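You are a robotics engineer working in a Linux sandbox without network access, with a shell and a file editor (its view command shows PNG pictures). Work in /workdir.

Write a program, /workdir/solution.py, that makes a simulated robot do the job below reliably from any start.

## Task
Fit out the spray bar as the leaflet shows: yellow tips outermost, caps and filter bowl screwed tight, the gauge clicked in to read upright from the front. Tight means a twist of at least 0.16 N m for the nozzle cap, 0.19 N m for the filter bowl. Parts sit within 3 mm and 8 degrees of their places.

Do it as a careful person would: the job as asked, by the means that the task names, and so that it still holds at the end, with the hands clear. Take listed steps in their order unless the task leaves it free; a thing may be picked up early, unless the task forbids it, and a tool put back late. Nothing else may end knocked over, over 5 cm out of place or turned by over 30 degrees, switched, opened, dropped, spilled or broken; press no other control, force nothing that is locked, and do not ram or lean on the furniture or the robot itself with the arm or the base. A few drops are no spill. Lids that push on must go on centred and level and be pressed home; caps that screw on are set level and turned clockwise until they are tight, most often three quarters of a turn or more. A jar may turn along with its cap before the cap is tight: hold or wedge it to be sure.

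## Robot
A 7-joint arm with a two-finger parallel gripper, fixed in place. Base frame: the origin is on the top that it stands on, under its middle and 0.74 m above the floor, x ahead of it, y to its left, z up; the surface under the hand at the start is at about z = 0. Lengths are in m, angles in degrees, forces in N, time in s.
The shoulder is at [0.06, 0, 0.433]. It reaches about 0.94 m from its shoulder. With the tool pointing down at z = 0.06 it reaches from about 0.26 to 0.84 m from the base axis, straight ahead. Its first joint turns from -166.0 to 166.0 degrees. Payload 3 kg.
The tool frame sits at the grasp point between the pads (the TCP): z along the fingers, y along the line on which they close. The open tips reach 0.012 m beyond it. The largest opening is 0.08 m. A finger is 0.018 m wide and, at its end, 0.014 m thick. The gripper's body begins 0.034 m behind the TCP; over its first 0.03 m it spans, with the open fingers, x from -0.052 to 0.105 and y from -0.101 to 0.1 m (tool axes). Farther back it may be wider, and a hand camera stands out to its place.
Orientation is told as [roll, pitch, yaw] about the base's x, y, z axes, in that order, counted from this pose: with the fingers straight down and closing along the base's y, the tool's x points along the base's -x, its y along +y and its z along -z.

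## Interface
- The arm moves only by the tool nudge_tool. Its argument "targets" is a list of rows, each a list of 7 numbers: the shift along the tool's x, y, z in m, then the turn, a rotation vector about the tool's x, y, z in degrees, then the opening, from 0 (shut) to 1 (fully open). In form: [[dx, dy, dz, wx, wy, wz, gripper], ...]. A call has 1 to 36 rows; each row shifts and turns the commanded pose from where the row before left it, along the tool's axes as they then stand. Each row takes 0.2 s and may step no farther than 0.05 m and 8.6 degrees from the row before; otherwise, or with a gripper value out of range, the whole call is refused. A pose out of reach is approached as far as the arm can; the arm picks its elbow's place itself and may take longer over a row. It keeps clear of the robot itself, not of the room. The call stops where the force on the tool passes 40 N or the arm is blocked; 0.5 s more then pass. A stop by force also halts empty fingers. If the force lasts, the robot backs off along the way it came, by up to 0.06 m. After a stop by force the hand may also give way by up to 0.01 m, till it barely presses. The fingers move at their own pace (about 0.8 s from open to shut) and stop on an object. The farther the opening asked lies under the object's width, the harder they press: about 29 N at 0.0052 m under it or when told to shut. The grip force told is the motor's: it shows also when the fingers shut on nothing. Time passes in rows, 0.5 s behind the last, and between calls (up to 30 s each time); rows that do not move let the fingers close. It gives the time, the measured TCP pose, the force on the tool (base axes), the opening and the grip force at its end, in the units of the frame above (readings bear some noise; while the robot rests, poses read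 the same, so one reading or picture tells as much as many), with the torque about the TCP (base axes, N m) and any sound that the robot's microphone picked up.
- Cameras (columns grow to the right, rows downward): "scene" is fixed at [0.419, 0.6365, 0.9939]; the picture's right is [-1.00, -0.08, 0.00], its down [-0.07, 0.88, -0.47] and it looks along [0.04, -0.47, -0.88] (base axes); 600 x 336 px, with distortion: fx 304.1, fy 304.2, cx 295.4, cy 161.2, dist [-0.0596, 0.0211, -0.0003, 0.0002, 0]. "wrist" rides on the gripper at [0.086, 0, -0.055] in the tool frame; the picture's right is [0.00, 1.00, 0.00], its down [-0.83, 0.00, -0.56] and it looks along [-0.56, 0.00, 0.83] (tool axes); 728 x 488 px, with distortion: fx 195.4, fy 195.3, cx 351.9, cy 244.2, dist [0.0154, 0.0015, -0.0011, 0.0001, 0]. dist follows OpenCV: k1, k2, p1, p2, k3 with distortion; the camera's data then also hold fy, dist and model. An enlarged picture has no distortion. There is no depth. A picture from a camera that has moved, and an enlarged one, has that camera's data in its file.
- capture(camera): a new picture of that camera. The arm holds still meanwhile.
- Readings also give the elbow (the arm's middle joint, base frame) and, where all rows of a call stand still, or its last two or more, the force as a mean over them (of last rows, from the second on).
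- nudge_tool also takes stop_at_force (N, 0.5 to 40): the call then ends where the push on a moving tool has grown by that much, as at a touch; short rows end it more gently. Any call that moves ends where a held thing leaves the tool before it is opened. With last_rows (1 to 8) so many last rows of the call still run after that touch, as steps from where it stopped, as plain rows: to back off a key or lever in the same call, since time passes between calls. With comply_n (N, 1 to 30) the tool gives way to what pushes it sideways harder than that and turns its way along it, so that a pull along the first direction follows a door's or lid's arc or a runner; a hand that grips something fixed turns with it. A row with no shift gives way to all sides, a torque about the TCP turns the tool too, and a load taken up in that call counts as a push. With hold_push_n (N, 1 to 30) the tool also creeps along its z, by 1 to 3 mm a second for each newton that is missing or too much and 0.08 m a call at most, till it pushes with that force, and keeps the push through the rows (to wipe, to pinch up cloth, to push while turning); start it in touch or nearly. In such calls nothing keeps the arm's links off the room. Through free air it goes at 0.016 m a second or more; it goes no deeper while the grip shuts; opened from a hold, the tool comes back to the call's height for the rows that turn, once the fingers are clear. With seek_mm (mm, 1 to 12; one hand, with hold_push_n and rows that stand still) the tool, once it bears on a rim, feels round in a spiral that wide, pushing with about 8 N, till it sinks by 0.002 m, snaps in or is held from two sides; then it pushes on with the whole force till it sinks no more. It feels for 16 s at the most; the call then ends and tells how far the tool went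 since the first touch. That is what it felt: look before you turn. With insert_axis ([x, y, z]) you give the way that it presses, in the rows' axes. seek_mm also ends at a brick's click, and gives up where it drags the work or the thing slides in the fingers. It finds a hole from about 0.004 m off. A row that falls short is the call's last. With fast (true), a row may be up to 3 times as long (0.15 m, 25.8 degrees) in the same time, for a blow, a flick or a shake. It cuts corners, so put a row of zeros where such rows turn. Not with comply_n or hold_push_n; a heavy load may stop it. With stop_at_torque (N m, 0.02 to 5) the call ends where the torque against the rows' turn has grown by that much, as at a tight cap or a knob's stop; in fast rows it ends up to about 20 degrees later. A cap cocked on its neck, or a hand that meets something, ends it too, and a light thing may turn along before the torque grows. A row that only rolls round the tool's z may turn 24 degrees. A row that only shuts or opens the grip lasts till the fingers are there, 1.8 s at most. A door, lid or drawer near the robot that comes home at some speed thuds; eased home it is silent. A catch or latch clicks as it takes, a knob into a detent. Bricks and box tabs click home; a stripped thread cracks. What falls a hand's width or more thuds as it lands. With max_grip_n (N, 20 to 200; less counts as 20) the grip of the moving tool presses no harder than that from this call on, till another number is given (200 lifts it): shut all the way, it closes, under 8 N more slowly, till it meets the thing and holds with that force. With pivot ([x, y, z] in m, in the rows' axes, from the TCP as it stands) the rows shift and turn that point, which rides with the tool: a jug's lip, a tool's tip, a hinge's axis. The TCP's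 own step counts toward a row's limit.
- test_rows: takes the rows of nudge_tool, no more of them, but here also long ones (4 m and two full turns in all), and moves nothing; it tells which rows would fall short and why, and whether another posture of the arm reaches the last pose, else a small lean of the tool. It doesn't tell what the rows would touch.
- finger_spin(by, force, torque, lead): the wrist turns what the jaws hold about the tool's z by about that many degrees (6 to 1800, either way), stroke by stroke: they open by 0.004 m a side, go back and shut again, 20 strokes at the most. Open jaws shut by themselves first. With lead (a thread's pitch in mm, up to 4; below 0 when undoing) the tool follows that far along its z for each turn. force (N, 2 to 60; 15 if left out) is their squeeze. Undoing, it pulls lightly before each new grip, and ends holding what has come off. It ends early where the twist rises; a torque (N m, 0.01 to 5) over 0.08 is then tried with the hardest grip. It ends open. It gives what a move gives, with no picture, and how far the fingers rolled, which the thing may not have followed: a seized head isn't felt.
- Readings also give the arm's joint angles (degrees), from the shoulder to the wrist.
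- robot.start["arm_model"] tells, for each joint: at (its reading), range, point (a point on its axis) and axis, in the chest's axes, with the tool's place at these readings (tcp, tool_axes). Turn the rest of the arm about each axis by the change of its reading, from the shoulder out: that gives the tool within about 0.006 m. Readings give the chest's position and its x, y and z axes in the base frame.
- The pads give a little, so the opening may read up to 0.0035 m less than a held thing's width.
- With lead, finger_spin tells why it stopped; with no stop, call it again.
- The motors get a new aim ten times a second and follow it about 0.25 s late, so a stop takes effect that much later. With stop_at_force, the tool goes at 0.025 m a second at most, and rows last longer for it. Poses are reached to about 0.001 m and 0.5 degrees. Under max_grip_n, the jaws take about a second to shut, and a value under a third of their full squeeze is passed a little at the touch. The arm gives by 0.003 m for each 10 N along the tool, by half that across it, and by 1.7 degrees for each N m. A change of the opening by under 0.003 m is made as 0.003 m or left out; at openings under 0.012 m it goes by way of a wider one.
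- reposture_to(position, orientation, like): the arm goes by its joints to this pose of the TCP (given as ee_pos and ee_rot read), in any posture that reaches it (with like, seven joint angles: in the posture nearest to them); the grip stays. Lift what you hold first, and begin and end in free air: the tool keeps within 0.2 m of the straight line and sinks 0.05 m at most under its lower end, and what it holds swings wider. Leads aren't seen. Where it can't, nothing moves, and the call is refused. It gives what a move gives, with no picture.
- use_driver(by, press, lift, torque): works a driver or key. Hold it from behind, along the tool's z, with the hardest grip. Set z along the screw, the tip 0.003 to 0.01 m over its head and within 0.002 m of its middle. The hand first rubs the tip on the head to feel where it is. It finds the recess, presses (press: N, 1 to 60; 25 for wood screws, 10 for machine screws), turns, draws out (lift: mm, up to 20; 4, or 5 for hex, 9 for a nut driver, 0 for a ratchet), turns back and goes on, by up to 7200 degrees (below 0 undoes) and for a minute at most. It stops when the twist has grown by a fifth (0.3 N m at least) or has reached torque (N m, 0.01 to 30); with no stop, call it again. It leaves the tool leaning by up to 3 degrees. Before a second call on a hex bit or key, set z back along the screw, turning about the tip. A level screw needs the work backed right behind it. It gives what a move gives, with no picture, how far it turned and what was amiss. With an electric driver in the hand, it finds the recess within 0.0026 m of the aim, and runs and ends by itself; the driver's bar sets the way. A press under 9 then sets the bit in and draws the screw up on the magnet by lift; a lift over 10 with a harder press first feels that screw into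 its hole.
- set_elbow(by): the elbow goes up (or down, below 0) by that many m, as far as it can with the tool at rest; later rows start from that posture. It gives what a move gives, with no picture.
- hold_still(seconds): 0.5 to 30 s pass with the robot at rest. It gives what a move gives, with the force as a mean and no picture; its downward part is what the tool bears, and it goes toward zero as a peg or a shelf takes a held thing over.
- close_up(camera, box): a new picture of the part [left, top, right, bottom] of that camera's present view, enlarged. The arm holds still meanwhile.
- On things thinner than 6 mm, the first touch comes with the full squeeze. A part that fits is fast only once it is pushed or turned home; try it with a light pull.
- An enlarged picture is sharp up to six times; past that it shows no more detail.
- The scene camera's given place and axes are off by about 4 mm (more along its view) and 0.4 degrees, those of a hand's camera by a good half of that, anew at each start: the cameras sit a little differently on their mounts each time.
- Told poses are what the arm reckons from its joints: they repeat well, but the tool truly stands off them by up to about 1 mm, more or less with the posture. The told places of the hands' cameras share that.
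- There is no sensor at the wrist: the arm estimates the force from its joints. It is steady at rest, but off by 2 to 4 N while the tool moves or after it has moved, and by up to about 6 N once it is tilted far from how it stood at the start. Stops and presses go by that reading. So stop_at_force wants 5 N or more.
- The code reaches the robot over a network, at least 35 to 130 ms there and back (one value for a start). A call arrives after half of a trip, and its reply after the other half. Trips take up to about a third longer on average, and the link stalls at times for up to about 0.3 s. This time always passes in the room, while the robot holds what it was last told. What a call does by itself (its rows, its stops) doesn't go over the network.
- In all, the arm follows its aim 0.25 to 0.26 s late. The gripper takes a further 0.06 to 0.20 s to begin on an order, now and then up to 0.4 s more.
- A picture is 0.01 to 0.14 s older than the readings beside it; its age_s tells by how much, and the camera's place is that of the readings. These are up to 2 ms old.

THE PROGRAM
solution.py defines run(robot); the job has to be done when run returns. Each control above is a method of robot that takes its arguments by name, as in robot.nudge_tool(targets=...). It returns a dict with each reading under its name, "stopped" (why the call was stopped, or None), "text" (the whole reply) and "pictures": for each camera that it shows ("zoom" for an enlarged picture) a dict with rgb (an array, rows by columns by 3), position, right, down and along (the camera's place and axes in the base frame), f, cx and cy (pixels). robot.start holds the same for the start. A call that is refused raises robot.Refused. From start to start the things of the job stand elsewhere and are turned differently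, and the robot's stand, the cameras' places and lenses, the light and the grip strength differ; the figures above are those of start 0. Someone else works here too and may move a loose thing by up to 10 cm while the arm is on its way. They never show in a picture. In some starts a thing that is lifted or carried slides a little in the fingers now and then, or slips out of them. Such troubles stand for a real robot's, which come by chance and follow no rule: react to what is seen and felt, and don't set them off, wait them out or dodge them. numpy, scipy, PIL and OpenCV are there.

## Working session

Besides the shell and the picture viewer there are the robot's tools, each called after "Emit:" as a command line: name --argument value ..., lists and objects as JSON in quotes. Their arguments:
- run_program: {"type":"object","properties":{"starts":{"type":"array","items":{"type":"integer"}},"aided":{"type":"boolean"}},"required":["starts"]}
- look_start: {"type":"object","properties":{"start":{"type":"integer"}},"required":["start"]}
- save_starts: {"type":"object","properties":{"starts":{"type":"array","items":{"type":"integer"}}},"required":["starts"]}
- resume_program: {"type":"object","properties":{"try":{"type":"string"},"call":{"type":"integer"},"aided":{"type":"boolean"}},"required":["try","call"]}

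Start 0 reads:
time: 0.0
ee_pos: [0.4299, -0.0648, 0.3378]
ee_rot: [0.0, -0.3, 0.4]
ft_force: [0.0, 0.0, 0.0]
torque: [0.0, 0.0, 0.0]
finger_gap: 0.0801
gripper_force: 0.1
joint angles: [-9.9, -22.4, 0.0, 157.2, 0.0, 44.8, -10.3]
elbow: [0.017, 0.0082, 0.7569]
chest position: [0.0001, 0.0001, 0.433]
chest axes: [[1.0, 0.0004, 0.0], [-0.0004, 1.0, 0.0], [0.0, 0.0, 1.0]]
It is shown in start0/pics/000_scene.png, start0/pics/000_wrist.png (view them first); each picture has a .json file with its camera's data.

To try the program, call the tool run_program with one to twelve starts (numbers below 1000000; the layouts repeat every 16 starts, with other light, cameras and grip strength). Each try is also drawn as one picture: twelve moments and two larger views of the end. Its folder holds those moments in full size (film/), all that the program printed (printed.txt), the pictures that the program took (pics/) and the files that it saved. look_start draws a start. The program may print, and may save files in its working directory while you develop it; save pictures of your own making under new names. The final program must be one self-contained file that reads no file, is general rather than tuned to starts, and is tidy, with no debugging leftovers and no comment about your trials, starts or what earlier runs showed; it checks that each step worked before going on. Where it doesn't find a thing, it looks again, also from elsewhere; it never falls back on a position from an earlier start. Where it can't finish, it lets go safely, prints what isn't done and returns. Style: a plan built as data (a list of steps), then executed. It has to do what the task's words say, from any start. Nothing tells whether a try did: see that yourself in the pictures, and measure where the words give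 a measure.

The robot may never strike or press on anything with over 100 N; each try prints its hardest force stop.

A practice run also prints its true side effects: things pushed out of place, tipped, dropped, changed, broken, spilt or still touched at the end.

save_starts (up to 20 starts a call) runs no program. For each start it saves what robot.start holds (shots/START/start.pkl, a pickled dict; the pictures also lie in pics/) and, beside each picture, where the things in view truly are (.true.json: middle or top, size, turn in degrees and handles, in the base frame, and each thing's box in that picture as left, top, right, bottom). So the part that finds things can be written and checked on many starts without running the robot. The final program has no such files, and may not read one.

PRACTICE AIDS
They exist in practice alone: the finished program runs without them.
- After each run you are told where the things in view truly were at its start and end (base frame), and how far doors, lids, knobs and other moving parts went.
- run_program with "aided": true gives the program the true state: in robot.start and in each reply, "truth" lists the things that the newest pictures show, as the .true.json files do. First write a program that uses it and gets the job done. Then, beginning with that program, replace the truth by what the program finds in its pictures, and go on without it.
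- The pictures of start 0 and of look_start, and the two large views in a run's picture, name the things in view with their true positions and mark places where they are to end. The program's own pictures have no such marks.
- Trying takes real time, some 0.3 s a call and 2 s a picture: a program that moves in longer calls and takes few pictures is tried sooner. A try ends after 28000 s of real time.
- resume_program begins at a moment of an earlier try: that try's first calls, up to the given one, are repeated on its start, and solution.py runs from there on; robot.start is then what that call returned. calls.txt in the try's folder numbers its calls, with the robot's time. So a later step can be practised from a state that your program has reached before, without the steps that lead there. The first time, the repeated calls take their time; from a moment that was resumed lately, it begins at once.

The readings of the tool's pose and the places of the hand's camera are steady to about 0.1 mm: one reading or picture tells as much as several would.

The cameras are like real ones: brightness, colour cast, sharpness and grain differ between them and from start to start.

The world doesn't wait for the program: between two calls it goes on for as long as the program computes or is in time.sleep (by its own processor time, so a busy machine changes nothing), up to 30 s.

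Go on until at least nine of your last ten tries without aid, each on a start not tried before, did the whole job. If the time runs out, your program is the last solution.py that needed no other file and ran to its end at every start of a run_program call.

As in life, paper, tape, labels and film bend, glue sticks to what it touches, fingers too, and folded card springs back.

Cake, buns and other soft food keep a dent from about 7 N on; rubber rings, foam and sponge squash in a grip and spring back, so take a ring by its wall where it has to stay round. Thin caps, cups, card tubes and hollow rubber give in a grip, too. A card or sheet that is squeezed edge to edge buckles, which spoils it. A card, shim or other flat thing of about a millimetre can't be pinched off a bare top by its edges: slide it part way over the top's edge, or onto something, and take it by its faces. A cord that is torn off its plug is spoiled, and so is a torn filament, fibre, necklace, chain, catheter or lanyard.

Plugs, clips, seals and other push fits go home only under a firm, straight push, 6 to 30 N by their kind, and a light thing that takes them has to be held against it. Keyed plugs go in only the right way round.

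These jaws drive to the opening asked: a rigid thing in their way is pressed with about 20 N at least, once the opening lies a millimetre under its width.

```bash
cd /workdir && ls -laR . | head -50 && cat start0/pics/*.json; nproc; free -g; python3 -V; python3 -c "import cv2, scipy, numpy; print(cv2.__version__, scipy.__version__, numpy.__version__)"; pip list 2>/dev/null
```

```text
.:
total 16
drwxr-xr-x  4 agent agent 4096 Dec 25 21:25 .
drwxr-xr-x 22 root  root  4096 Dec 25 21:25 ..
drwxr-xr-x  2 agent agent 4096 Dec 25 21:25 pics
drwxr-xr-x  3 agent agent 4096 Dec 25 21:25 start0

./pics:
total 8
drwxr-xr-x 2 agent agent 4096 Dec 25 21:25 .
drwxr-xr-x 4 agent agent 4096 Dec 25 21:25 ..

./start0:
total 12
drwxr-xr-x 3 agent agent 4096 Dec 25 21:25 .
drwxr-xr-x 4 agent agent 4096 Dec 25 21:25 ..
drwxr-xr-x 2 agent agent 4096 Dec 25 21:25 pics

./start0/pics:
total 856
drwxr-xr-x 2 agent agent   4096 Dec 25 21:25 .
drwxr-xr-x 3 agent agent   4096 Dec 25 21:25 ..
-rw-r--r-- 1 agent agent    276 Jan  1  1970 000_scene.json
-rw-r--r-- 1 agent agent 315580 Jan  1  1970 000_scene.png
-rw-r--r-- 1 agent agent    273 Jan  1  1970 000_wrist.json
-rw-r--r-- 1 agent agent 539268 Jan  1  1970 000_wrist.png
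{"position": [0.419, 0.6365, 0.9939], "right": [-0.9966, -0.0826, 0.0], "down": [-0.0728, 0.8775, -0.474], "along": [0.0392, -0.4724, -0.8805], "f": 304.1, "cx": 295.4, "cy": 161.2, "fy": 304.2, "dist": [-0.0596, 0.0211, -0.0003, 0.0002, 0], "model": "radial", "age_s": 0.029}{"position": [0.3437, -0.0658, 0.3917], "right": [-0.0062, 1.0, -0.0025], "down": [0.8237, 0.0064, 0.567], "along": [0.567, 0.0015, -0.8238], "f": 195.4, "cx": 351.9, "cy": 244.2, "fy": 195.3, "dist": [0.0154, 0.0015, -0.0011, 0.0001, 0], "model": "radial", "age_s": 0.032}2
               total        used        free      shared  buff/cache   available
Mem:               3           0           3           0           0           3
Swap:              0           0           0
Python 3.13.15
4.12.0 1.16.1 2.3.5
```

View /workdir/start0/pics/000_scene.png

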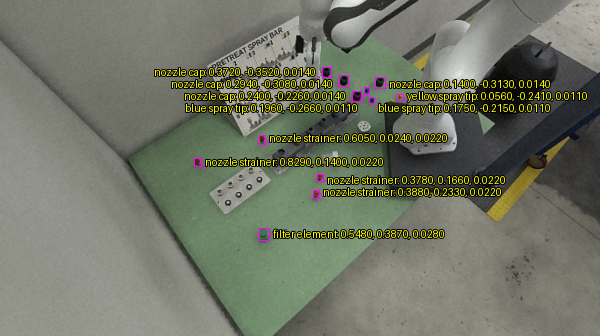

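View /workdir/start0/pics/000_wrist.png

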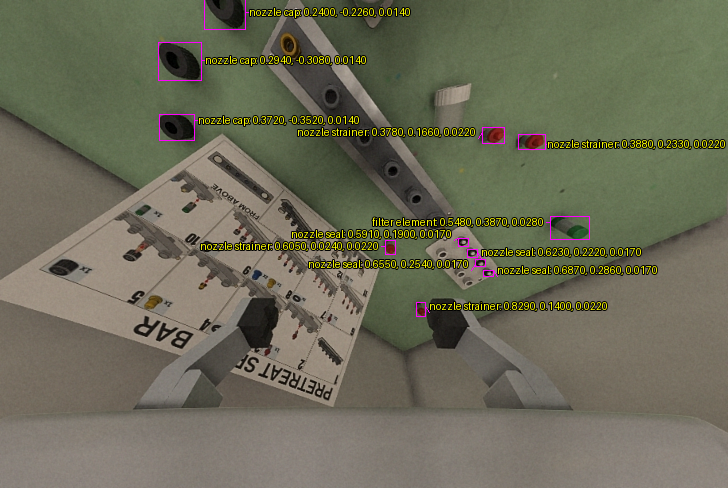

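Emit:
save_starts --starts '[0,1,2,3,4,5,6,7,8,9,10,11,12,13,14,15]'

```text
shots/0: start.pkl, pics/000_scene.true.json, pics/000_wrist.true.json
shots/1: start.pkl, pics/000_scene.true.json, pics/000_wrist.true.json
shots/2: start.pkl, pics/000_scene.true.json, pics/000_wrist.true.json
shots/3: start.pkl, pics/000_scene.true.json, pics/000_wrist.true.json
shots/4: start.pkl, pics/000_scene.true.json, pics/000_wrist.true.json
shots/5: start.pkl, pics/000_scene.true.json, pics/000_wrist.true.json
shots/6: start.pkl, pics/000_scene.true.json, pics/000_wrist.true.json
shots/7: start.pkl, pics/000_scene.true.json, pics/000_wrist.true.json
shots/8: start.pkl, pics/000_scene.true.json, pics/000_wrist.true.json
shots/9: start.pkl, pics/000_scene.true.json, pics/000_wrist.true.json
shots/10: start.pkl, pics/000_scene.true.json, pics/000_wrist.true.json
shots/11: start.pkl, pics/000_scene.true.json, pics/000_wrist.true.json
shots/12: start.pkl, pics/000_scene.true.json, pics/000_wrist.true.json
shots/13: start.pkl, pics/000_scene.true.json, pics/000_wrist.true.json
shots/14: start.pkl, pics/000_scene.true.json, pics/000_wrist.true.json
shots/15: start.pkl, pics/000_scene.true.json, pics/000_wrist.true.json
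```

Emit:
look_start --start 1

```text
time: 0.0
ee_pos: [0.4505, -0.1789, 0.308]
ee_rot: [0.0, 0.1, -0.1]
ft_force: [0.0, 0.0, 0.0]
torque: [0.0, 0.0, 0.0]
finger_gap: 0.0801
gripper_force: 0.0
joint angles: [-21.8, -8.8, -2.8, 149.1, -0.7, 39.7, -24.1]
elbow: [0.089, -0.016, 0.7578]
chest position: [-0.0002, 0.0002, 0.433]
chest axes: [[1.0, -0.0002, 0.0], [0.0002, 1.0, 0.0], [0.0, 0.0, 1.0]]
pictures: runs/002_start1/pics/000_scene.png, runs/002_start1/pics/000_wrist.png
```

```bash
cd /workdir && ls shots/0 shots/0/pics && cat shots/0/pics/000_scene.true.json && echo && cat shots/0/pics/000_wrist.true.json && python3 -c "
import pickle
d=pickle.load(open('shots/0/start.pkl','rb'))
for k,v in d.items():
    if k=='pictures':
        for c,p in v.items(): print(c,{a:(b if a!='rgb' else b.shape) for a,b in p.items()})
    else: print(k,v)
"
```

```text
shots/0:
pics
start.pkl

shots/0/pics:
000_scene.json
000_scene.png
000_scene.true.json
000_wrist.json
000_wrist.png
000_wrist.true.json
{"time_s": 0.0, "things": [{"name": "nozzle strainer", "centre": [0.378, 0.166, 0.022], "size": [0.021, 0.021, 0.043], "yaw": 48.0, "tilt": 0, "foot_top_z": [0.0, 0.043], "box": [317, 174, 323, 181]}, {"name": "nozzle seal", "centre": [0.687, 0.286, 0.017], "size": [0.021, 0.021, 0.004], "yaw": -135.0, "tilt": 0, "foot_top_z": [0.015, 0.019]}, {"name": "nozzle strainer", "centre": [0.605, 0.024, 0.022], "size": [0.021, 0.021, 0.043], "yaw": 160.0, "tilt": 0, "foot_top_z": [0.0, 0.043], "box": [259, 135, 265, 144]}, {"name": "nozzle seal", "centre": [0.655, 0.254, 0.017], "size": [0.021, 0.021, 0.004], "yaw": -135.0, "tilt": 0, "foot_top_z": [0.015, 0.019]}, {"name": "blue spray tip", "centre": [0.196, -0.266, 0.011], "size": [0.021, 0.021, 0.022], "yaw": 174.0, "tilt": 0, "foot_top_z":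 [0.0, 0.022], "box": [364, 87, 369, 94]}, {"name": "nozzle strainer", "centre": [0.388, 0.233, 0.022], "size": [0.021, 0.021, 0.043], "yaw": 172.0, "tilt": 0, "foot_top_z": [0.0, 0.043], "box": [313, 190, 319, 198]}, {"name": "nozzle seal", "centre": [0.623, 0.222, 0.017], "size": [0.021, 0.021, 0.004], "yaw": -135.0, "tilt": 0, "foot_top_z": [0.015, 0.019]}, {"name": "blue spray tip", "centre": [0.175, -0.215, 0.011], "size": [0.021, 0.021, 0.022], "yaw": -165.0, "tilt": 0, "foot_top_z": [0.0, 0.022], "box": [369, 97, 374, 103]}, {"name": "nozzle strainer", "centre": [0.829, 0.14, 0.022], "size": [0.021, 0.021, 0.043], "yaw": 47.0, "tilt": 0, "foot_top_z": [0.0, 0.043], "box": [194, 158, 201, 166]}, {"name": "nozzle seal", "centre": [0.591, 0.19, 0.017], "size": [0.021, 0.021, 0.004], "yaw": -135.0, "tilt": 0, "foot_top_z": [0.015, 0.019]}, {"name": "yellow spray tip", "centre": [0.056, -0.241, 0.011], "size": [0.021, 0.021, 0.022], "yaw": -132.0, "tilt": 0, "foot_top_z": [0.0, 0.022], "box": [397, 94, 403, 100]}, {"name": "filter element", "centre": [0.548, 0.387, 0.028], "size": [0.026, 0.026, 0.056], "yaw": -129.0, "tilt": 0, "foot_top_z": [0.0, 0.056], "box": [259, 228, 269, 240]}, {"name": "nozzle cap", "centre": [0.24, -0.226, 0.014], "size": [0.034, 0.034, 0.028], "yaw": -151.0, "tilt": 0, "foot_top_z": [0.0, 0.028], "box": [352, 91, 361, 101]}, {"name": "nozzle cap", "centre": [0.14, -0.313, 0.014], "size": [0.034, 0.034, 0.028], "yaw": -141.0, "tilt": 0, "foot_top_z": [0.0, 0.028], "box": [375, 77, 385, 88]}, {"name": "nozzle cap", "centre": [0.372, -0.352, 0.014], "size": [0.034, 0.034, 0.028], "yaw": -138.0, "tilt": 0, "foot_top_z": [0.0, 0.028], "box": [322, 67, 331, 77]}, {"name": "nozzle cap", "centre": [0.294, -0.308, 0.014], "size": [0.034, 0.034, 0.028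], "yaw": 63.0, "tilt": 0, "foot_top_z": [0.0, 0.028], "box": [339, 75, 348, 86]}]}
{"time_s": 0.0, "things": [{"name": "nozzle strainer", "centre": [0.378, 0.166, 0.022], "size": [0.021, 0.021, 0.043], "yaw": 48.0, "tilt": 0, "foot_top_z": [0.0, 0.043], "box": [482, 127, 504, 143]}, {"name": "nozzle seal", "centre": [0.687, 0.286, 0.017], "size": [0.021, 0.021, 0.004], "yaw": -135.0, "tilt": 0, "foot_top_z": [0.015, 0.019], "box": [483, 270, 493, 276]}, {"name": "nozzle strainer", "centre": [0.605, 0.024, 0.022], "size": [0.021, 0.021, 0.043], "yaw": 160.0, "tilt": 0, "foot_top_z": [0.0, 0.043], "box": [385, 240, 395, 254]}, {"name": "nozzle seal", "centre": [0.655, 0.254, 0.017], "size": [0.021, 0.021, 0.004], "yaw": -135.0, "tilt": 0, "foot_top_z": [0.015, 0.019], "box": [475, 259, 485, 266]}, {"name": "blue spray tip", "centre": [0.196, -0.266, 0.011], "size": [0.021, 0.021, 0.022], "yaw": 174.0, "tilt": 0, "foot_top_z": [0.0, 0.022]}, {"name": "nozzle strainer", "centre": [0.388, 0.233, 0.022], "size": [0.021, 0.021, 0.043], "yaw": 172.0, "tilt": 0, "foot_top_z": [0.0, 0.043], "box": [518, 134, 545, 149]}, {"name": "nozzle seal", "centre": [0.623, 0.222, 0.017], "size": [0.021, 0.021, 0.004], "yaw": -135.0, "tilt": 0, "foot_top_z": [0.015, 0.019], "box": [467, 249, 477, 257]}, {"name": "blue spray tip", "centre": [0.175, -0.215, 0.011], "size": [0.021, 0.021, 0.022], "yaw": -165.0, "tilt": 0, "foot_top_z": [0.0, 0.022]}, {"name": "nozzle strainer", "centre": [0.829, 0.14, 0.022], "size": [0.021, 0.021, 0.043], "yaw": 47.0, "tilt": 0, "foot_top_z": [0.0, 0.043], "box": [416, 302, 425, 316]}, {"name": "nozzle seal", "centre": [0.591, 0.19, 0.017], "size": [0.021, 0.021, 0.004], "yaw": -135.0, "tilt": 0, "foot_top_z": [0.015, 0.019], "box": [458, 238, 468, 246]}, {"name":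 "yellow spray tip", "centre": [0.056, -0.241, 0.011], "size": [0.021, 0.021, 0.022], "yaw": -132.0, "tilt": 0, "foot_top_z": [0.0, 0.022]}, {"name": "filter element", "centre": [0.548, 0.387, 0.028], "size": [0.026, 0.026, 0.056], "yaw": -129.0, "tilt": 0, "foot_top_z": [0.0, 0.056], "box": [550, 216, 589, 239]}, {"name": "nozzle cap", "centre": [0.24, -0.226, 0.014], "size": [0.034, 0.034, 0.028], "yaw": -151.0, "tilt": 0, "foot_top_z": [0.0, 0.028], "box": [204, -6, 245, 29]}, {"name": "nozzle cap", "centre": [0.14, -0.313, 0.014], "size": [0.034, 0.034, 0.028], "yaw": -141.0, "tilt": 0, "foot_top_z": [0.0, 0.028]}, {"name": "nozzle cap", "centre": [0.372, -0.352, 0.014], "size": [0.034, 0.034, 0.028], "yaw": -138.0, "tilt": 0, "foot_top_z": [0.0, 0.028], "box": [159, 114, 194, 140]}, {"name": "nozzle cap", "centre": [0.294, -0.308, 0.014], "size": [0.034, 0.034, 0.028], "yaw": 63.0, "tilt": 0, "foot_top_z": [0.0, 0.028], "box": [158, 42, 201, 80]}]}stopped None
text time: 0.0
ee_pos: [0.4299, -0.0648, 0.3378]
ee_rot: [0.0, -0.3, 0.4]
ft_force: [0.0, 0.0, 0.0]
torque: [0.0, 0.0, 0.0]
finger_gap: 0.0801
gripper_force: 0.1
joint angles: [-9.9, -22.4, 0.0, 157.2, 0.0, 44.8, -10.3]
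elbow: [0.017, 0.0082, 0.7569]
chest position: [0.0001, 0.0001, 0.433]
chest axes: [[1.0, 0.0004, 0.0], [-0.0004, 1.0, 0.0], [0.0, 0.0, 1.0]]
time 0.0
ee_pos [0.4299, -0.0648, 0.3378]
ee_rot [0.0, -0.3, 0.4]
ft_force [0.0, 0.0, 0.0]
torque [0.0, 0.0, 0.0]
finger_gap 0.0801
gripper_force 0.1
joint angles [-9.9, -22.4, 0.0, 157.2, 0.0, 44.8, -10.3]
elbow [0.017, 0.0082, 0.7569]
chest position [0.0001, 0.0001, 0.433]
chest axes [[1.0, 0.0004, 0.0], [-0.0004, 1.0, 0.0], [0.0, 0.0, 1.0]]
scene {'position': array([0.419 , 0.6365, 0.9939]), 'right': array([-0.9966, -0.0826,  0.    ]), 'down': array([-0.0728,  0.8775, -0.474 ]), 'along': array([ 0.0392, -0.4724, -0.8805]), 'f': 304.1, 'cx': 295.4, 'cy': 161.2, 'fy': 304.2, 'dist': array([-0.0596,  0.0211, -0.0003,  0.0002,  0.    ]), 'model': 'radial', 'age_s': 0.029, 'rgb': (336, 600, 3)}
wrist {'position': array([ 0.3437, -0.0658,  0.3917]), 'right': array([-0.0062,  1.    , -0.0025]), 'down': array([0.8237, 0.0064, 0.567 ]), 'along': array([ 0.567 ,  0.0015, -0.8238]), 'f': 195.4, 'cx': 351.9, 'cy': 244.2, 'fy': 195.3, 'dist': array([ 0.0154,  0.0015, -0.0011,  0.0001,  0.    ]), 'model': 'radial', 'age_s': 0.032, 'rgb': (488, 728, 3)}
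arm_model {'at': [-9.95, -22.39, -0.03, 157.23, 0.0, 44.84, -10.31], 'range': [[-164.0, 164.0], [-99.0, 99.0], [-164.0, 164.0], [6.0, 174.0], [-164.0, 164.0], [-33.0, 179.0], [-209.0, 119.0]], 'point': [[0.06, 0.0, 0.0], [0.06, 0.0, 0.0], [-0.0586, 0.0208, 0.2922], [0.0166, 0.0076, 0.3236], [0.342, -0.0496, 0.1114], [0.342, -0.0496, 0.1114], [0.4293, -0.065, 0.0048]], 'axis': [[0.0, 0.0, 1.0], [0.1728, 0.985, 0.0], [-0.3752, 0.0658, 0.9246], [0.1733, 0.9849, 0.0002], [0.6984, -0.1227, -0.7051], [0.1732, 0.9849, 0.0002], [0.0054, -0.0008, -1.0]], 'slides': [False, False, False, False, False, False, False], 'tcp': [0.4298, -0.065, -0.0952], 'tool_axes': [[-1.0, -0.0059, -0.0054], [-0.0059, 1.0, -0.0008], [0.0054, -0.0008, -1.0]]}
```

View /workdir/runs/002_start1/pics/000_scene.png

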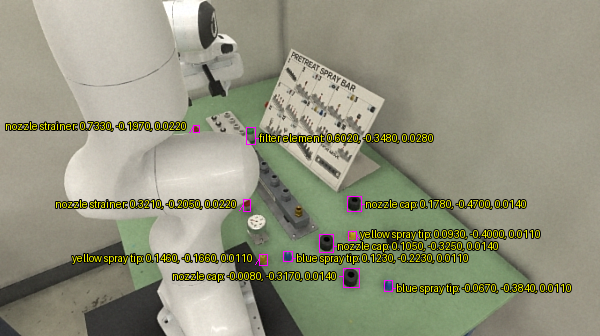

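View /workdir/runs/002_start1/pics/000_wrist.png

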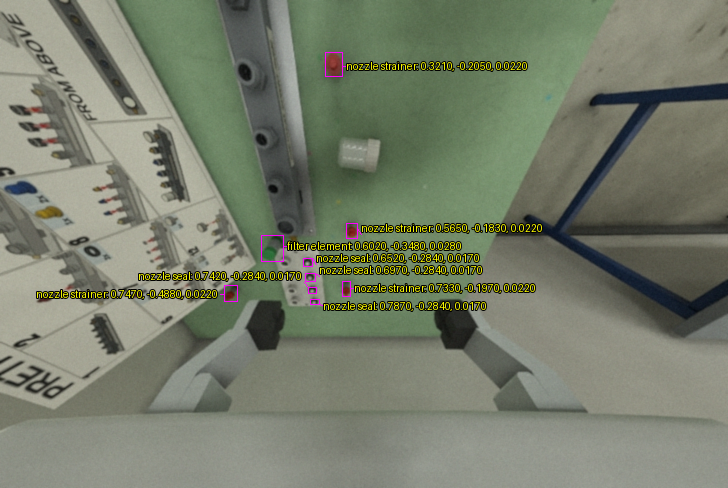

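```bash
cd /workdir && mkdir -p v && python3 -c "
import cv2, numpy as np
for cam in ['scene','wrist']:
  for h in range(2):
    ims=[]
    for s in range(8*h,8*h+8):
        im=cv2.imread(f'shots/{s}/pics/000_{cam}.png')
        cv2.putText(im,str(s),(5,25),0,1,(0,0,255),2)
        ims.append(im)
    print([i.shape for i in ims])
    rows=[np.hstack(ims[i:i+2]) for i in range(0,8,2)]
    cv2.imwrite(f'v/m_{cam}{h}.png',np.vstack(rows))
"; python3 -c "
import pickle
for s in range(16):
    d=pickle.load(open(f'/workdir/shots/{s}/start.pkl','rb'))
    p=d['pictures']['scene']; w=d['pictures']['wrist']
    print(s,d['ee_pos'],d['ee_rot'],p['position'],p['along'],p['f'],w['f'],w['cx'],w['cy'],w['dist'][:2],d['chest position'])
"
```

```text
[(336, 600, 3), (336, 600, 3), (336, 600, 3), (336, 600, 3), (336, 600, 3), (336, 600, 3), (336, 600, 3), (336, 600, 3)]
[(336, 600, 3), (336, 600, 3), (336, 600, 3), (336, 600, 3), (336, 600, 3), (336, 600, 3), (336, 600, 3), (336, 600, 3)]
[(488, 728, 3), (488, 728, 3), (488, 728, 3), (488, 728, 3), (488, 728, 3), (488, 728, 3), (488, 728, 3), (488, 728, 3)]
[(488, 728, 3), (488, 728, 3), (488, 728, 3), (488, 728, 3), (488, 728, 3), (488, 728, 3), (488, 728, 3), (488, 728, 3)]
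0 [0.4299, -0.0648, 0.3378] [0.0, -0.3, 0.4] [0.419  0.6365 0.9939] [ 0.0392 -0.4724 -0.8805] 304.1 195.4 351.9 244.2 [0.0154 0.0015] [0.0001, 0.0001, 0.433]
1 [0.4505, -0.1789, 0.308] [0.0, 0.1, -0.1] [-0.35    0.031   0.7725] [ 0.6559 -0.3855 -0.6489] 365.5 195.4 351.9 244.2 [0.0154 0.0015] [-0.0002, 0.0002, 0.433]
2 [0.4835, -0.0408, 0.3477] [0.0, 0.0, 0.0] [ 0.2208 -0.4994  0.5621] [ 0.6181  0.4914 -0.6136] 213.3 195.4 351.9 244.2 [0.0154 0.0015] [-0.0002, -0.0, 0.4329]
3 [0.306, -0.2794, 0.3666] [0.0, 0.0, 0.1] [-0.5382 -0.0132  0.4223] [ 0.8919 -0.2943 -0.3434] 393.8 195.4 351.9 244.2 [0.0154 0.0015] [-0.0001, -0.0001, 0.4331]
4 [0.4556, -0.0433, 0.3524] [0.0, 0.0, 0.0] [-0.0288  0.3123  1.0746] [ 0.2384 -0.1236 -0.9633] 283.1 195.4 351.9 244.2 [0.0154 0.0015] [0.0002, -0.0, 0.4328]
5 [0.4837, 0.1641, 0.3632] [0.0, 0.0, 0.0] [-0.1724 -0.1989  0.9122] [ 0.5638  0.0944 -0.8205] 407.1 195.4 351.9 244.2 [0.0154 0.0015] [0.0001, -0.0, 0.4331]
6 [0.5207, 0.0309, 0.3283] [-0.1, 0.1, 0.1] [ 0.0507 -0.4998  0.7222] [ 0.547   0.1414 -0.8251] 281.6 195.4 351.9 244.2 [0.0154 0.0015] [0.0003, -0.0, 0.433]
7 [0.3457, 0.3408, 0.3392] [0.0, -0.1, 0.0] [ 0.2205 -0.4991  0.5621] [ 0.3988  0.7141 -0.5753] 293.1 195.4 351.9 244.2 [0.0154 0.0015] [0.0, 0.0001, 0.4329]
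8 [0.4782, -0.082, 0.3064] [0.0, 0.0, 0.1] [0.4437 0.8046 0.8242] [ 0.0306 -0.6545 -0.7555] 400.8 195.4 351.9 244.2 [0.0154 0.0015] [0.0001, 0.0001, 0.4329]
9 [0.4636, -0.1442, 0.3188] [0.1, -0.1, 0.1] [0.2898 0.3119 1.1491] [ 0.1499 -0.1788 -0.9724] 438.1 195.4 351.9 244.2 [0.0154 0.0015] [-0.0001, -0.0001, 0.4331]
10 [0.4325, -0.0268, 0.3648] [0.0, 0.0, 0.0] [0.9068 0.1568 0.9829] [-0.3899 -0.3276 -0.8606] 363.1 195.4 351.9 244.2 [0.0154 0.0015] [-0.0001, 0.0, 0.4329]
11 [0.4282, -0.2287, 0.3527] [-0.1, 0.0, 0.2] [0.2418 0.3589 1.1023] [ 0.1968 -0.2612 -0.945 ] 438.1 195.4 351.9 244.2 [0.0154 0.0015] [0.0, -0.0001, 0.4331]
12 [0.5237, -0.017, 0.3409] [0.0, 0.0, 0.0] [ 0.2199 -0.4992  0.7218] [-0.0891  0.5899 -0.8025] 278.4 195.4 351.9 244.2 [0.0154 0.0015] [0.0002, 0.0001, 0.4329]
13 [0.2253, -0.3714, 0.2895] [0.1, 0.0, -0.2] [0.5219 0.0325 1.1248] [-0.0248 -0.2171 -0.9758] 423.5 195.4 351.9 244.2 [0.0154 0.0015] [0.0003, 0.0001, 0.4331]
14 [0.3291, 0.3595, 0.2942] [0.0, -0.1, 0.0] [0.3741 0.5123 1.0502] [ 0.0875 -0.3283 -0.9405] 350.3 195.4 351.9 244.2 [0.0154 0.0015] [0.0001, -0.0, 0.433]
15 [0.5193, 0.2096, 0.36] [0.0, -0.1, 0.1] [-0.0649  0.3909  1.0781] [ 0.3251 -0.0496 -0.9444] 411.8 195.4 351.9 244.2 [0.0154 0.0015] [0.0001, -0.0002, 0.433]
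```

View /workdir/v/m_scene0.png

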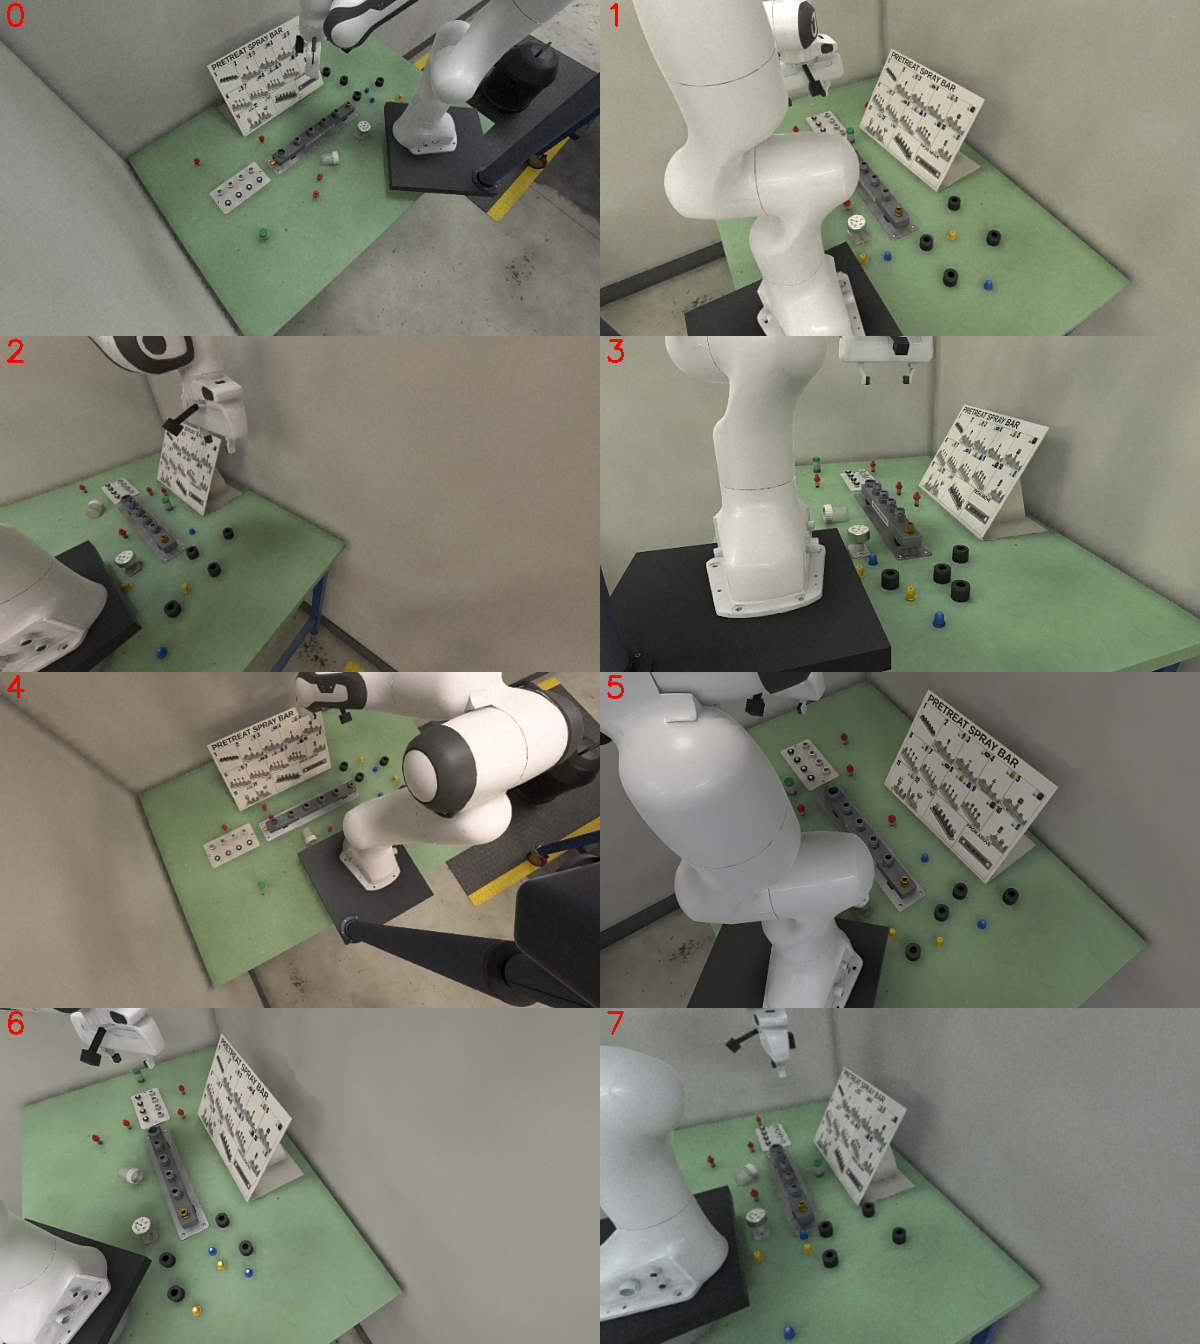

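View /workdir/v/m_scene1.png

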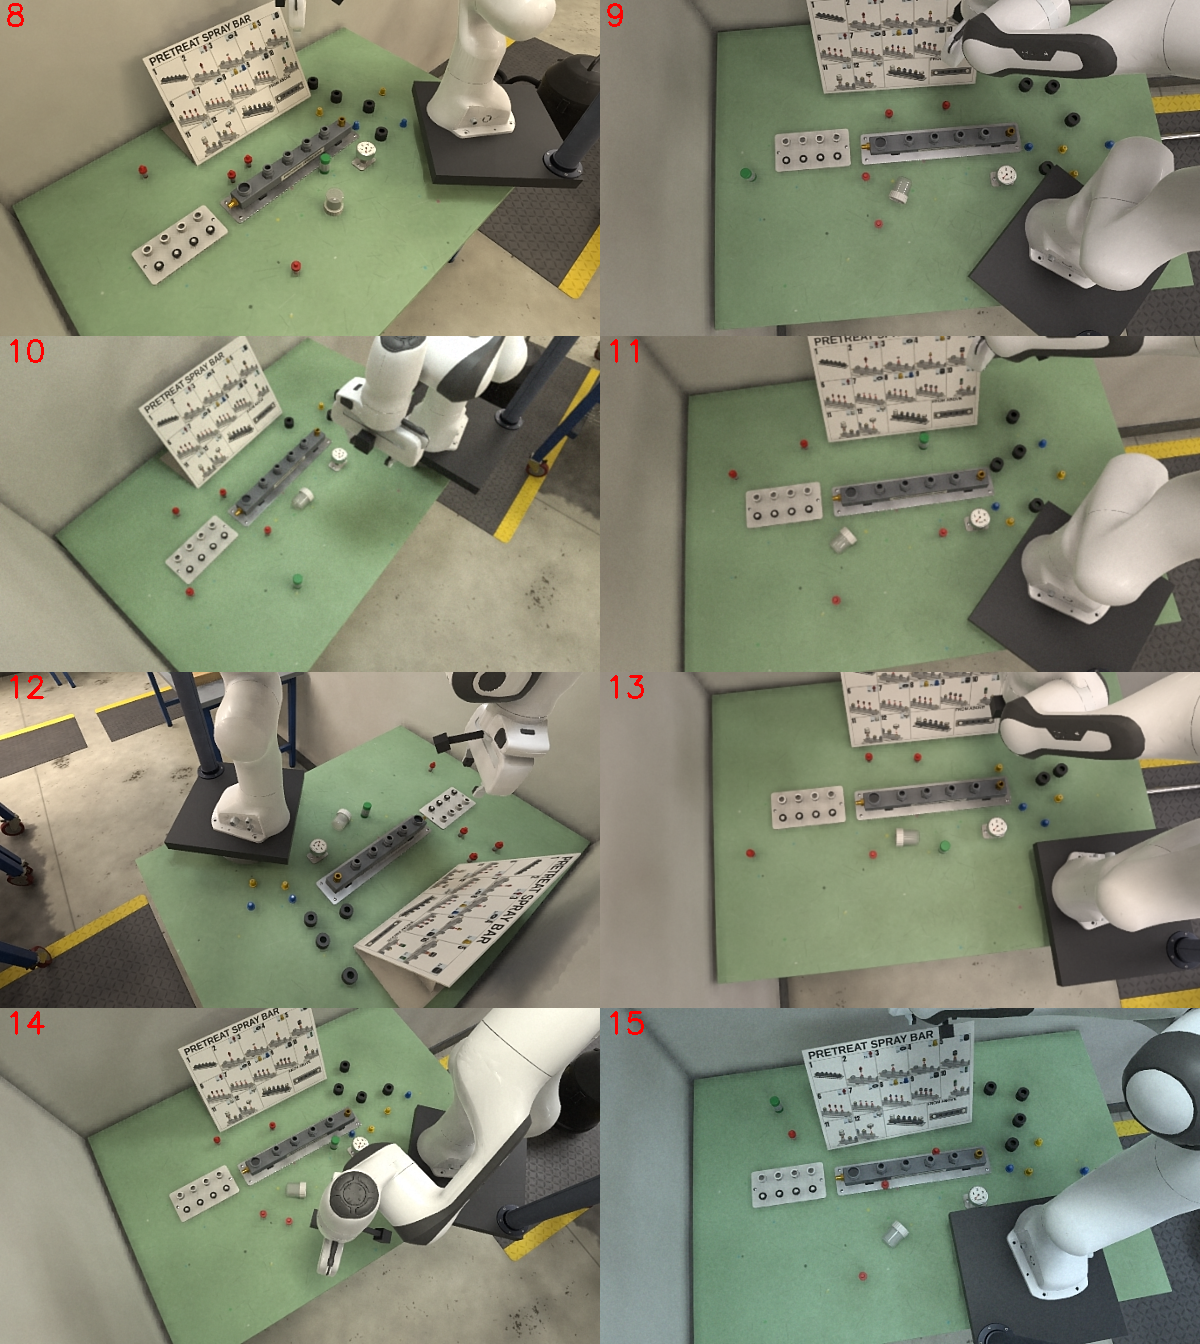

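```bash
cd /workdir && cat > solution.py <<'EOF'
import numpy as np, cv2
def run(robot):
    print(robot.start.get('truth'))
    def z(name, cam, box):
        r = robot.close_up(camera=cam, box=box)
        p = r['pictures']['zoom']
        print(name, p['rgb'].shape, {k: v for k, v in p.items() if k != 'rgb'}, r['text'])
    z('a', 'scene', [280, 10, 460, 215])
    z('b', 'scene', [285, 15, 385, 105])
    z('c', 'scene', [360, 60, 460, 160])
    z('d', 'scene', [280, 70, 380, 170])
    z('e', 'scene', [340, 120, 440, 215])
    z('f', 'scene', [170, 60, 260, 150])
    z('g', 'scene', [240, 160, 330, 250])
EOF
```

```text
(no output)
```

Emit:
run_program --starts '[5]' --aided true

```text
start 5: the program ran to its end; ended at 1 s after 7 calls; force stops 0; side effects: none; picture: runs/003_start5/film.png
truly, at the start (base frame, m): nozzle strainer middle [0.468, 0.178, 0.022], turned 28.0 degrees; nozzle seal middle [0.687, 0.285, 0.017], turned -135.0 degrees; yellow spray tip middle [0.169, -0.242, 0.011], turned 84.0 degrees; nozzle strainer middle [0.766, 0.133, 0.022], turned -17.0 degrees; nozzle seal middle [0.655, 0.253, 0.017], turned -135.0 degrees; blue spray tip middle [0.229, -0.336, 0.011], turned 62.0 degrees; nozzle strainer middle [0.637, 0.081, 0.022], turned -52.0 degrees; nozzle seal middle [0.623, 0.222, 0.017], turned -135.0 degrees; blue spray tip middle [0.384, -0.179, 0.011], turned -23.0 degrees; nozzle strainer middle [0.478, -0.075, 0.022], turned 14.0 degrees; nozzle seal middle [0.591, 0.19, 0.017], turned -135.0 degrees; yellow spray tip middle [0.17, -0.133, 0.011], turned -97.0 degrees; filter element middle [0.538, 0.232, 0.028], turned -57.0 degrees; nozzle cap middle [0.133, -0.187, 0.014], turned -137.0 degrees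; nozzle cap middle [0.238, -0.238, 0.014], turned -134.0 degrees; nozzle cap middle [0.302, -0.276, 0.014], turned -140.0 degrees
truly, at the end (base frame, m): nozzle strainer middle [0.468, 0.178, 0.022], turned 28.0 degrees; nozzle seal middle [0.687, 0.285, 0.017], turned -135.0 degrees; yellow spray tip middle [0.169, -0.242, 0.011], turned 84.0 degrees; nozzle strainer middle [0.766, 0.133, 0.022], turned -17.0 degrees; nozzle seal middle [0.655, 0.253, 0.017], turned -135.0 degrees; blue spray tip middle [0.229, -0.336, 0.011], turned 62.0 degrees; nozzle strainer middle [0.637, 0.081, 0.022], turned -52.0 degrees; nozzle seal middle [0.623, 0.222, 0.017], turned -135.0 degrees; blue spray tip middle [0.384, -0.179, 0.011], turned -23.0 degrees; nozzle strainer middle [0.478, -0.075, 0.022], turned 14.0 degrees; nozzle seal middle [0.591, 0.19, 0.017], turned -135.0 degrees; yellow spray tip middle [0.17, -0.133, 0.011], turned -97.0 degrees; filter element middle [0.538, 0.232, 0.028], turned -57.0 degrees; nozzle cap middle [0.133, -0.187, 0.014], turned -137.0 degrees; nozzle cap middle [0.238, -0.238, 0.014], turned -134.0 degrees; nozzle cap middle [0.302, -0.276, 0.014], turned -140.0 degrees
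'centre': [0.133, -0.187, 0.014], 'size': [0.034, 0.034, 0.028], 'yaw': -137.0, 'tilt': 0, 'foot_top_z': [0.0, 0.028]}, {'name': 'nozzle cap', 'centre': [0.238, -0.238, 0.014], 'size': [0.034, 0.034, 0.028], 'yaw': -134.0, 'tilt': 0, 'foot_top_z': [0.0, 0.028]}, {'name': 'nozzle cap', 'centre': [0.302, -0.276, 0.014], 'size': [0.034, 0.034, 0.028], 'yaw': -140.0, 'tilt': 0, 'foot_top_z': [0.0, 0.028]}]
a (332, 600, 3) {'position': array([-0.1724, -0.1989,  0.9122]), 'right': array([ 0.1651, -0.9863,  0.    ]), 'down': array([-0.8093, -0.1355, -0.5716]), 'along': array([ 0.5638,  0.0944, -0.8205]), 'f': 649.9, 'cx': 178.8, 'cy': 245.0, 'age_s': 0.08} 1.60 times; it has an f, cx and cy of its own
b (332, 600, 3) {'position': array([-0.1724, -0.1989,  0.9122]), 'right': array([ 0.1651, -0.9863,  0.    ]), 'down': array([-0.8093, -0.1355, -0.5716]), 'along': array([ 0.5638,  0.0944, -0.8205]), 'f': 1479.5, 'cx': 154.6, 'cy': 536.4, 'age_s': 0.047} 3.63 times; it has an f, cx and cy of its own
c (332, 600, 3) {'position': array([-0.1724, -0.1989,  0.9122]), 'right': array([ 0.1651, -0.9863,  0.    ]), 'down': array([-0.8093, -0.1355, -0.5716]), 'along': array([ 0.5638,  0.0944, -0.8205]), 'f': 1335.1, 'cx': -79.5, 'cy': 335.8, 'age_s': 0.1} 3.28 times; it has an f, cx and cy of its own
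d (332, 600, 3) {'position': array([-0.1724, -0.1989,  0.9122]), 'right': array([ 0.1651, -0.9863,  0.    ]), 'down': array([-0.8093, -0.1355, -0.5716]), 'along': array([ 0.5638,  0.0944, -0.8205]), 'f': 1344.4, 'cx': 185.0, 'cy': 302.7, 'age_s': 0.086} 3.30 times; it has an f, cx and cy of its own
e (332, 600, 3) {'position': array([-0.1724, -0.1989,  0.9122]), 'right': array([ 0.1651, -0.9863,  0.    ]), 'down': array([-0.8093, -0.1355, -0.5716]), 'along': array([ 0.5638,  0.0944, -0.8205]), 'f': 1410.6, 'cx': -30.0, 'cy': 143.8, 'age_s': 0.063} 3.46 times; it has an f, cx and cy of its own
f (332, 600, 3) {'position': array([-0.1724, -0.1989,  0.9122]), 'right': array([ 0.1651, -0.9863,  0.    ]), 'down': array([-0.8093, -0.1355, -0.5716]), 'along': array([ 0.5638,  0.0944, -0.8205]), 'f': 1486.6, 'cx': 595.6, 'cy': 372.7, 'age_s': 0.059} 3.65 times; it has an f, cx and cy of its own
g (332, 600, 3) {'position': array([-0.1724, -0.1989,  0.9122]), 'right': array([ 0.1651, -0.9863,  0.    ]), 'down': array([-0.8093, -0.1355, -0.5716]), 'along': array([ 0.5638,  0.0944, -0.8205]), 'f': 1495.2, 'cx': 338.4, 'cy': 4.4, 'age_s': 0.055} 3.67 times; it has an f, cx and cy of its own
```

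```bash
cd /workdir && ls -R runs/003_start5 && cat runs/003_start5/calls.txt && python3 -c "
import cv2, numpy as np, glob
fs=sorted(glob.glob('runs/003_start5/pics/*zoom*.png'))
print(fs)
ims=[cv2.imread(f) for f in fs]+[np.zeros((332,600,3),np.uint8)]
rows=[np.hstack(ims[i:i+2]) for i in range(0,8,2)]
cv2.imwrite('v/a.png',np.vstack(rows))
"
```

```text
runs/003_start5:
calls.txt
film
film.png
pics
printed.txt
solution.py

runs/003_start5/film:
00_0s.png
01_0s.png
02_0s.png
03_0s.png
04_0s.png
05_0s.png
06_1s.png
07_1s.png
08_1s.png
09_1s.png
10_1s.png
11_1s.png

runs/003_start5/pics:
000_scene.json
000_scene.png
000_wrist.json
000_wrist.png
001_zoom.json
001_zoom.png
002_zoom.json
002_zoom.png
003_zoom.json
003_zoom.png
004_zoom.json
004_zoom.png
005_zoom.json
005_zoom.png
006_zoom.json
006_zoom.png
007_zoom.json
007_zoom.png
1 0.1 s close_up
2 0.2 s close_up
3 0.3 s close_up
4 0.4 s close_up
5 0.5 s close_up
6 0.7 s close_up
7 0.8 s close_up
['runs/003_start5/pics/001_zoom.png', 'runs/003_start5/pics/002_zoom.png', 'runs/003_start5/pics/003_zoom.png', 'runs/003_start5/pics/004_zoom.png', 'runs/003_start5/pics/005_zoom.png', 'runs/003_start5/pics/006_zoom.png', 'runs/003_start5/pics/007_zoom.png']
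```

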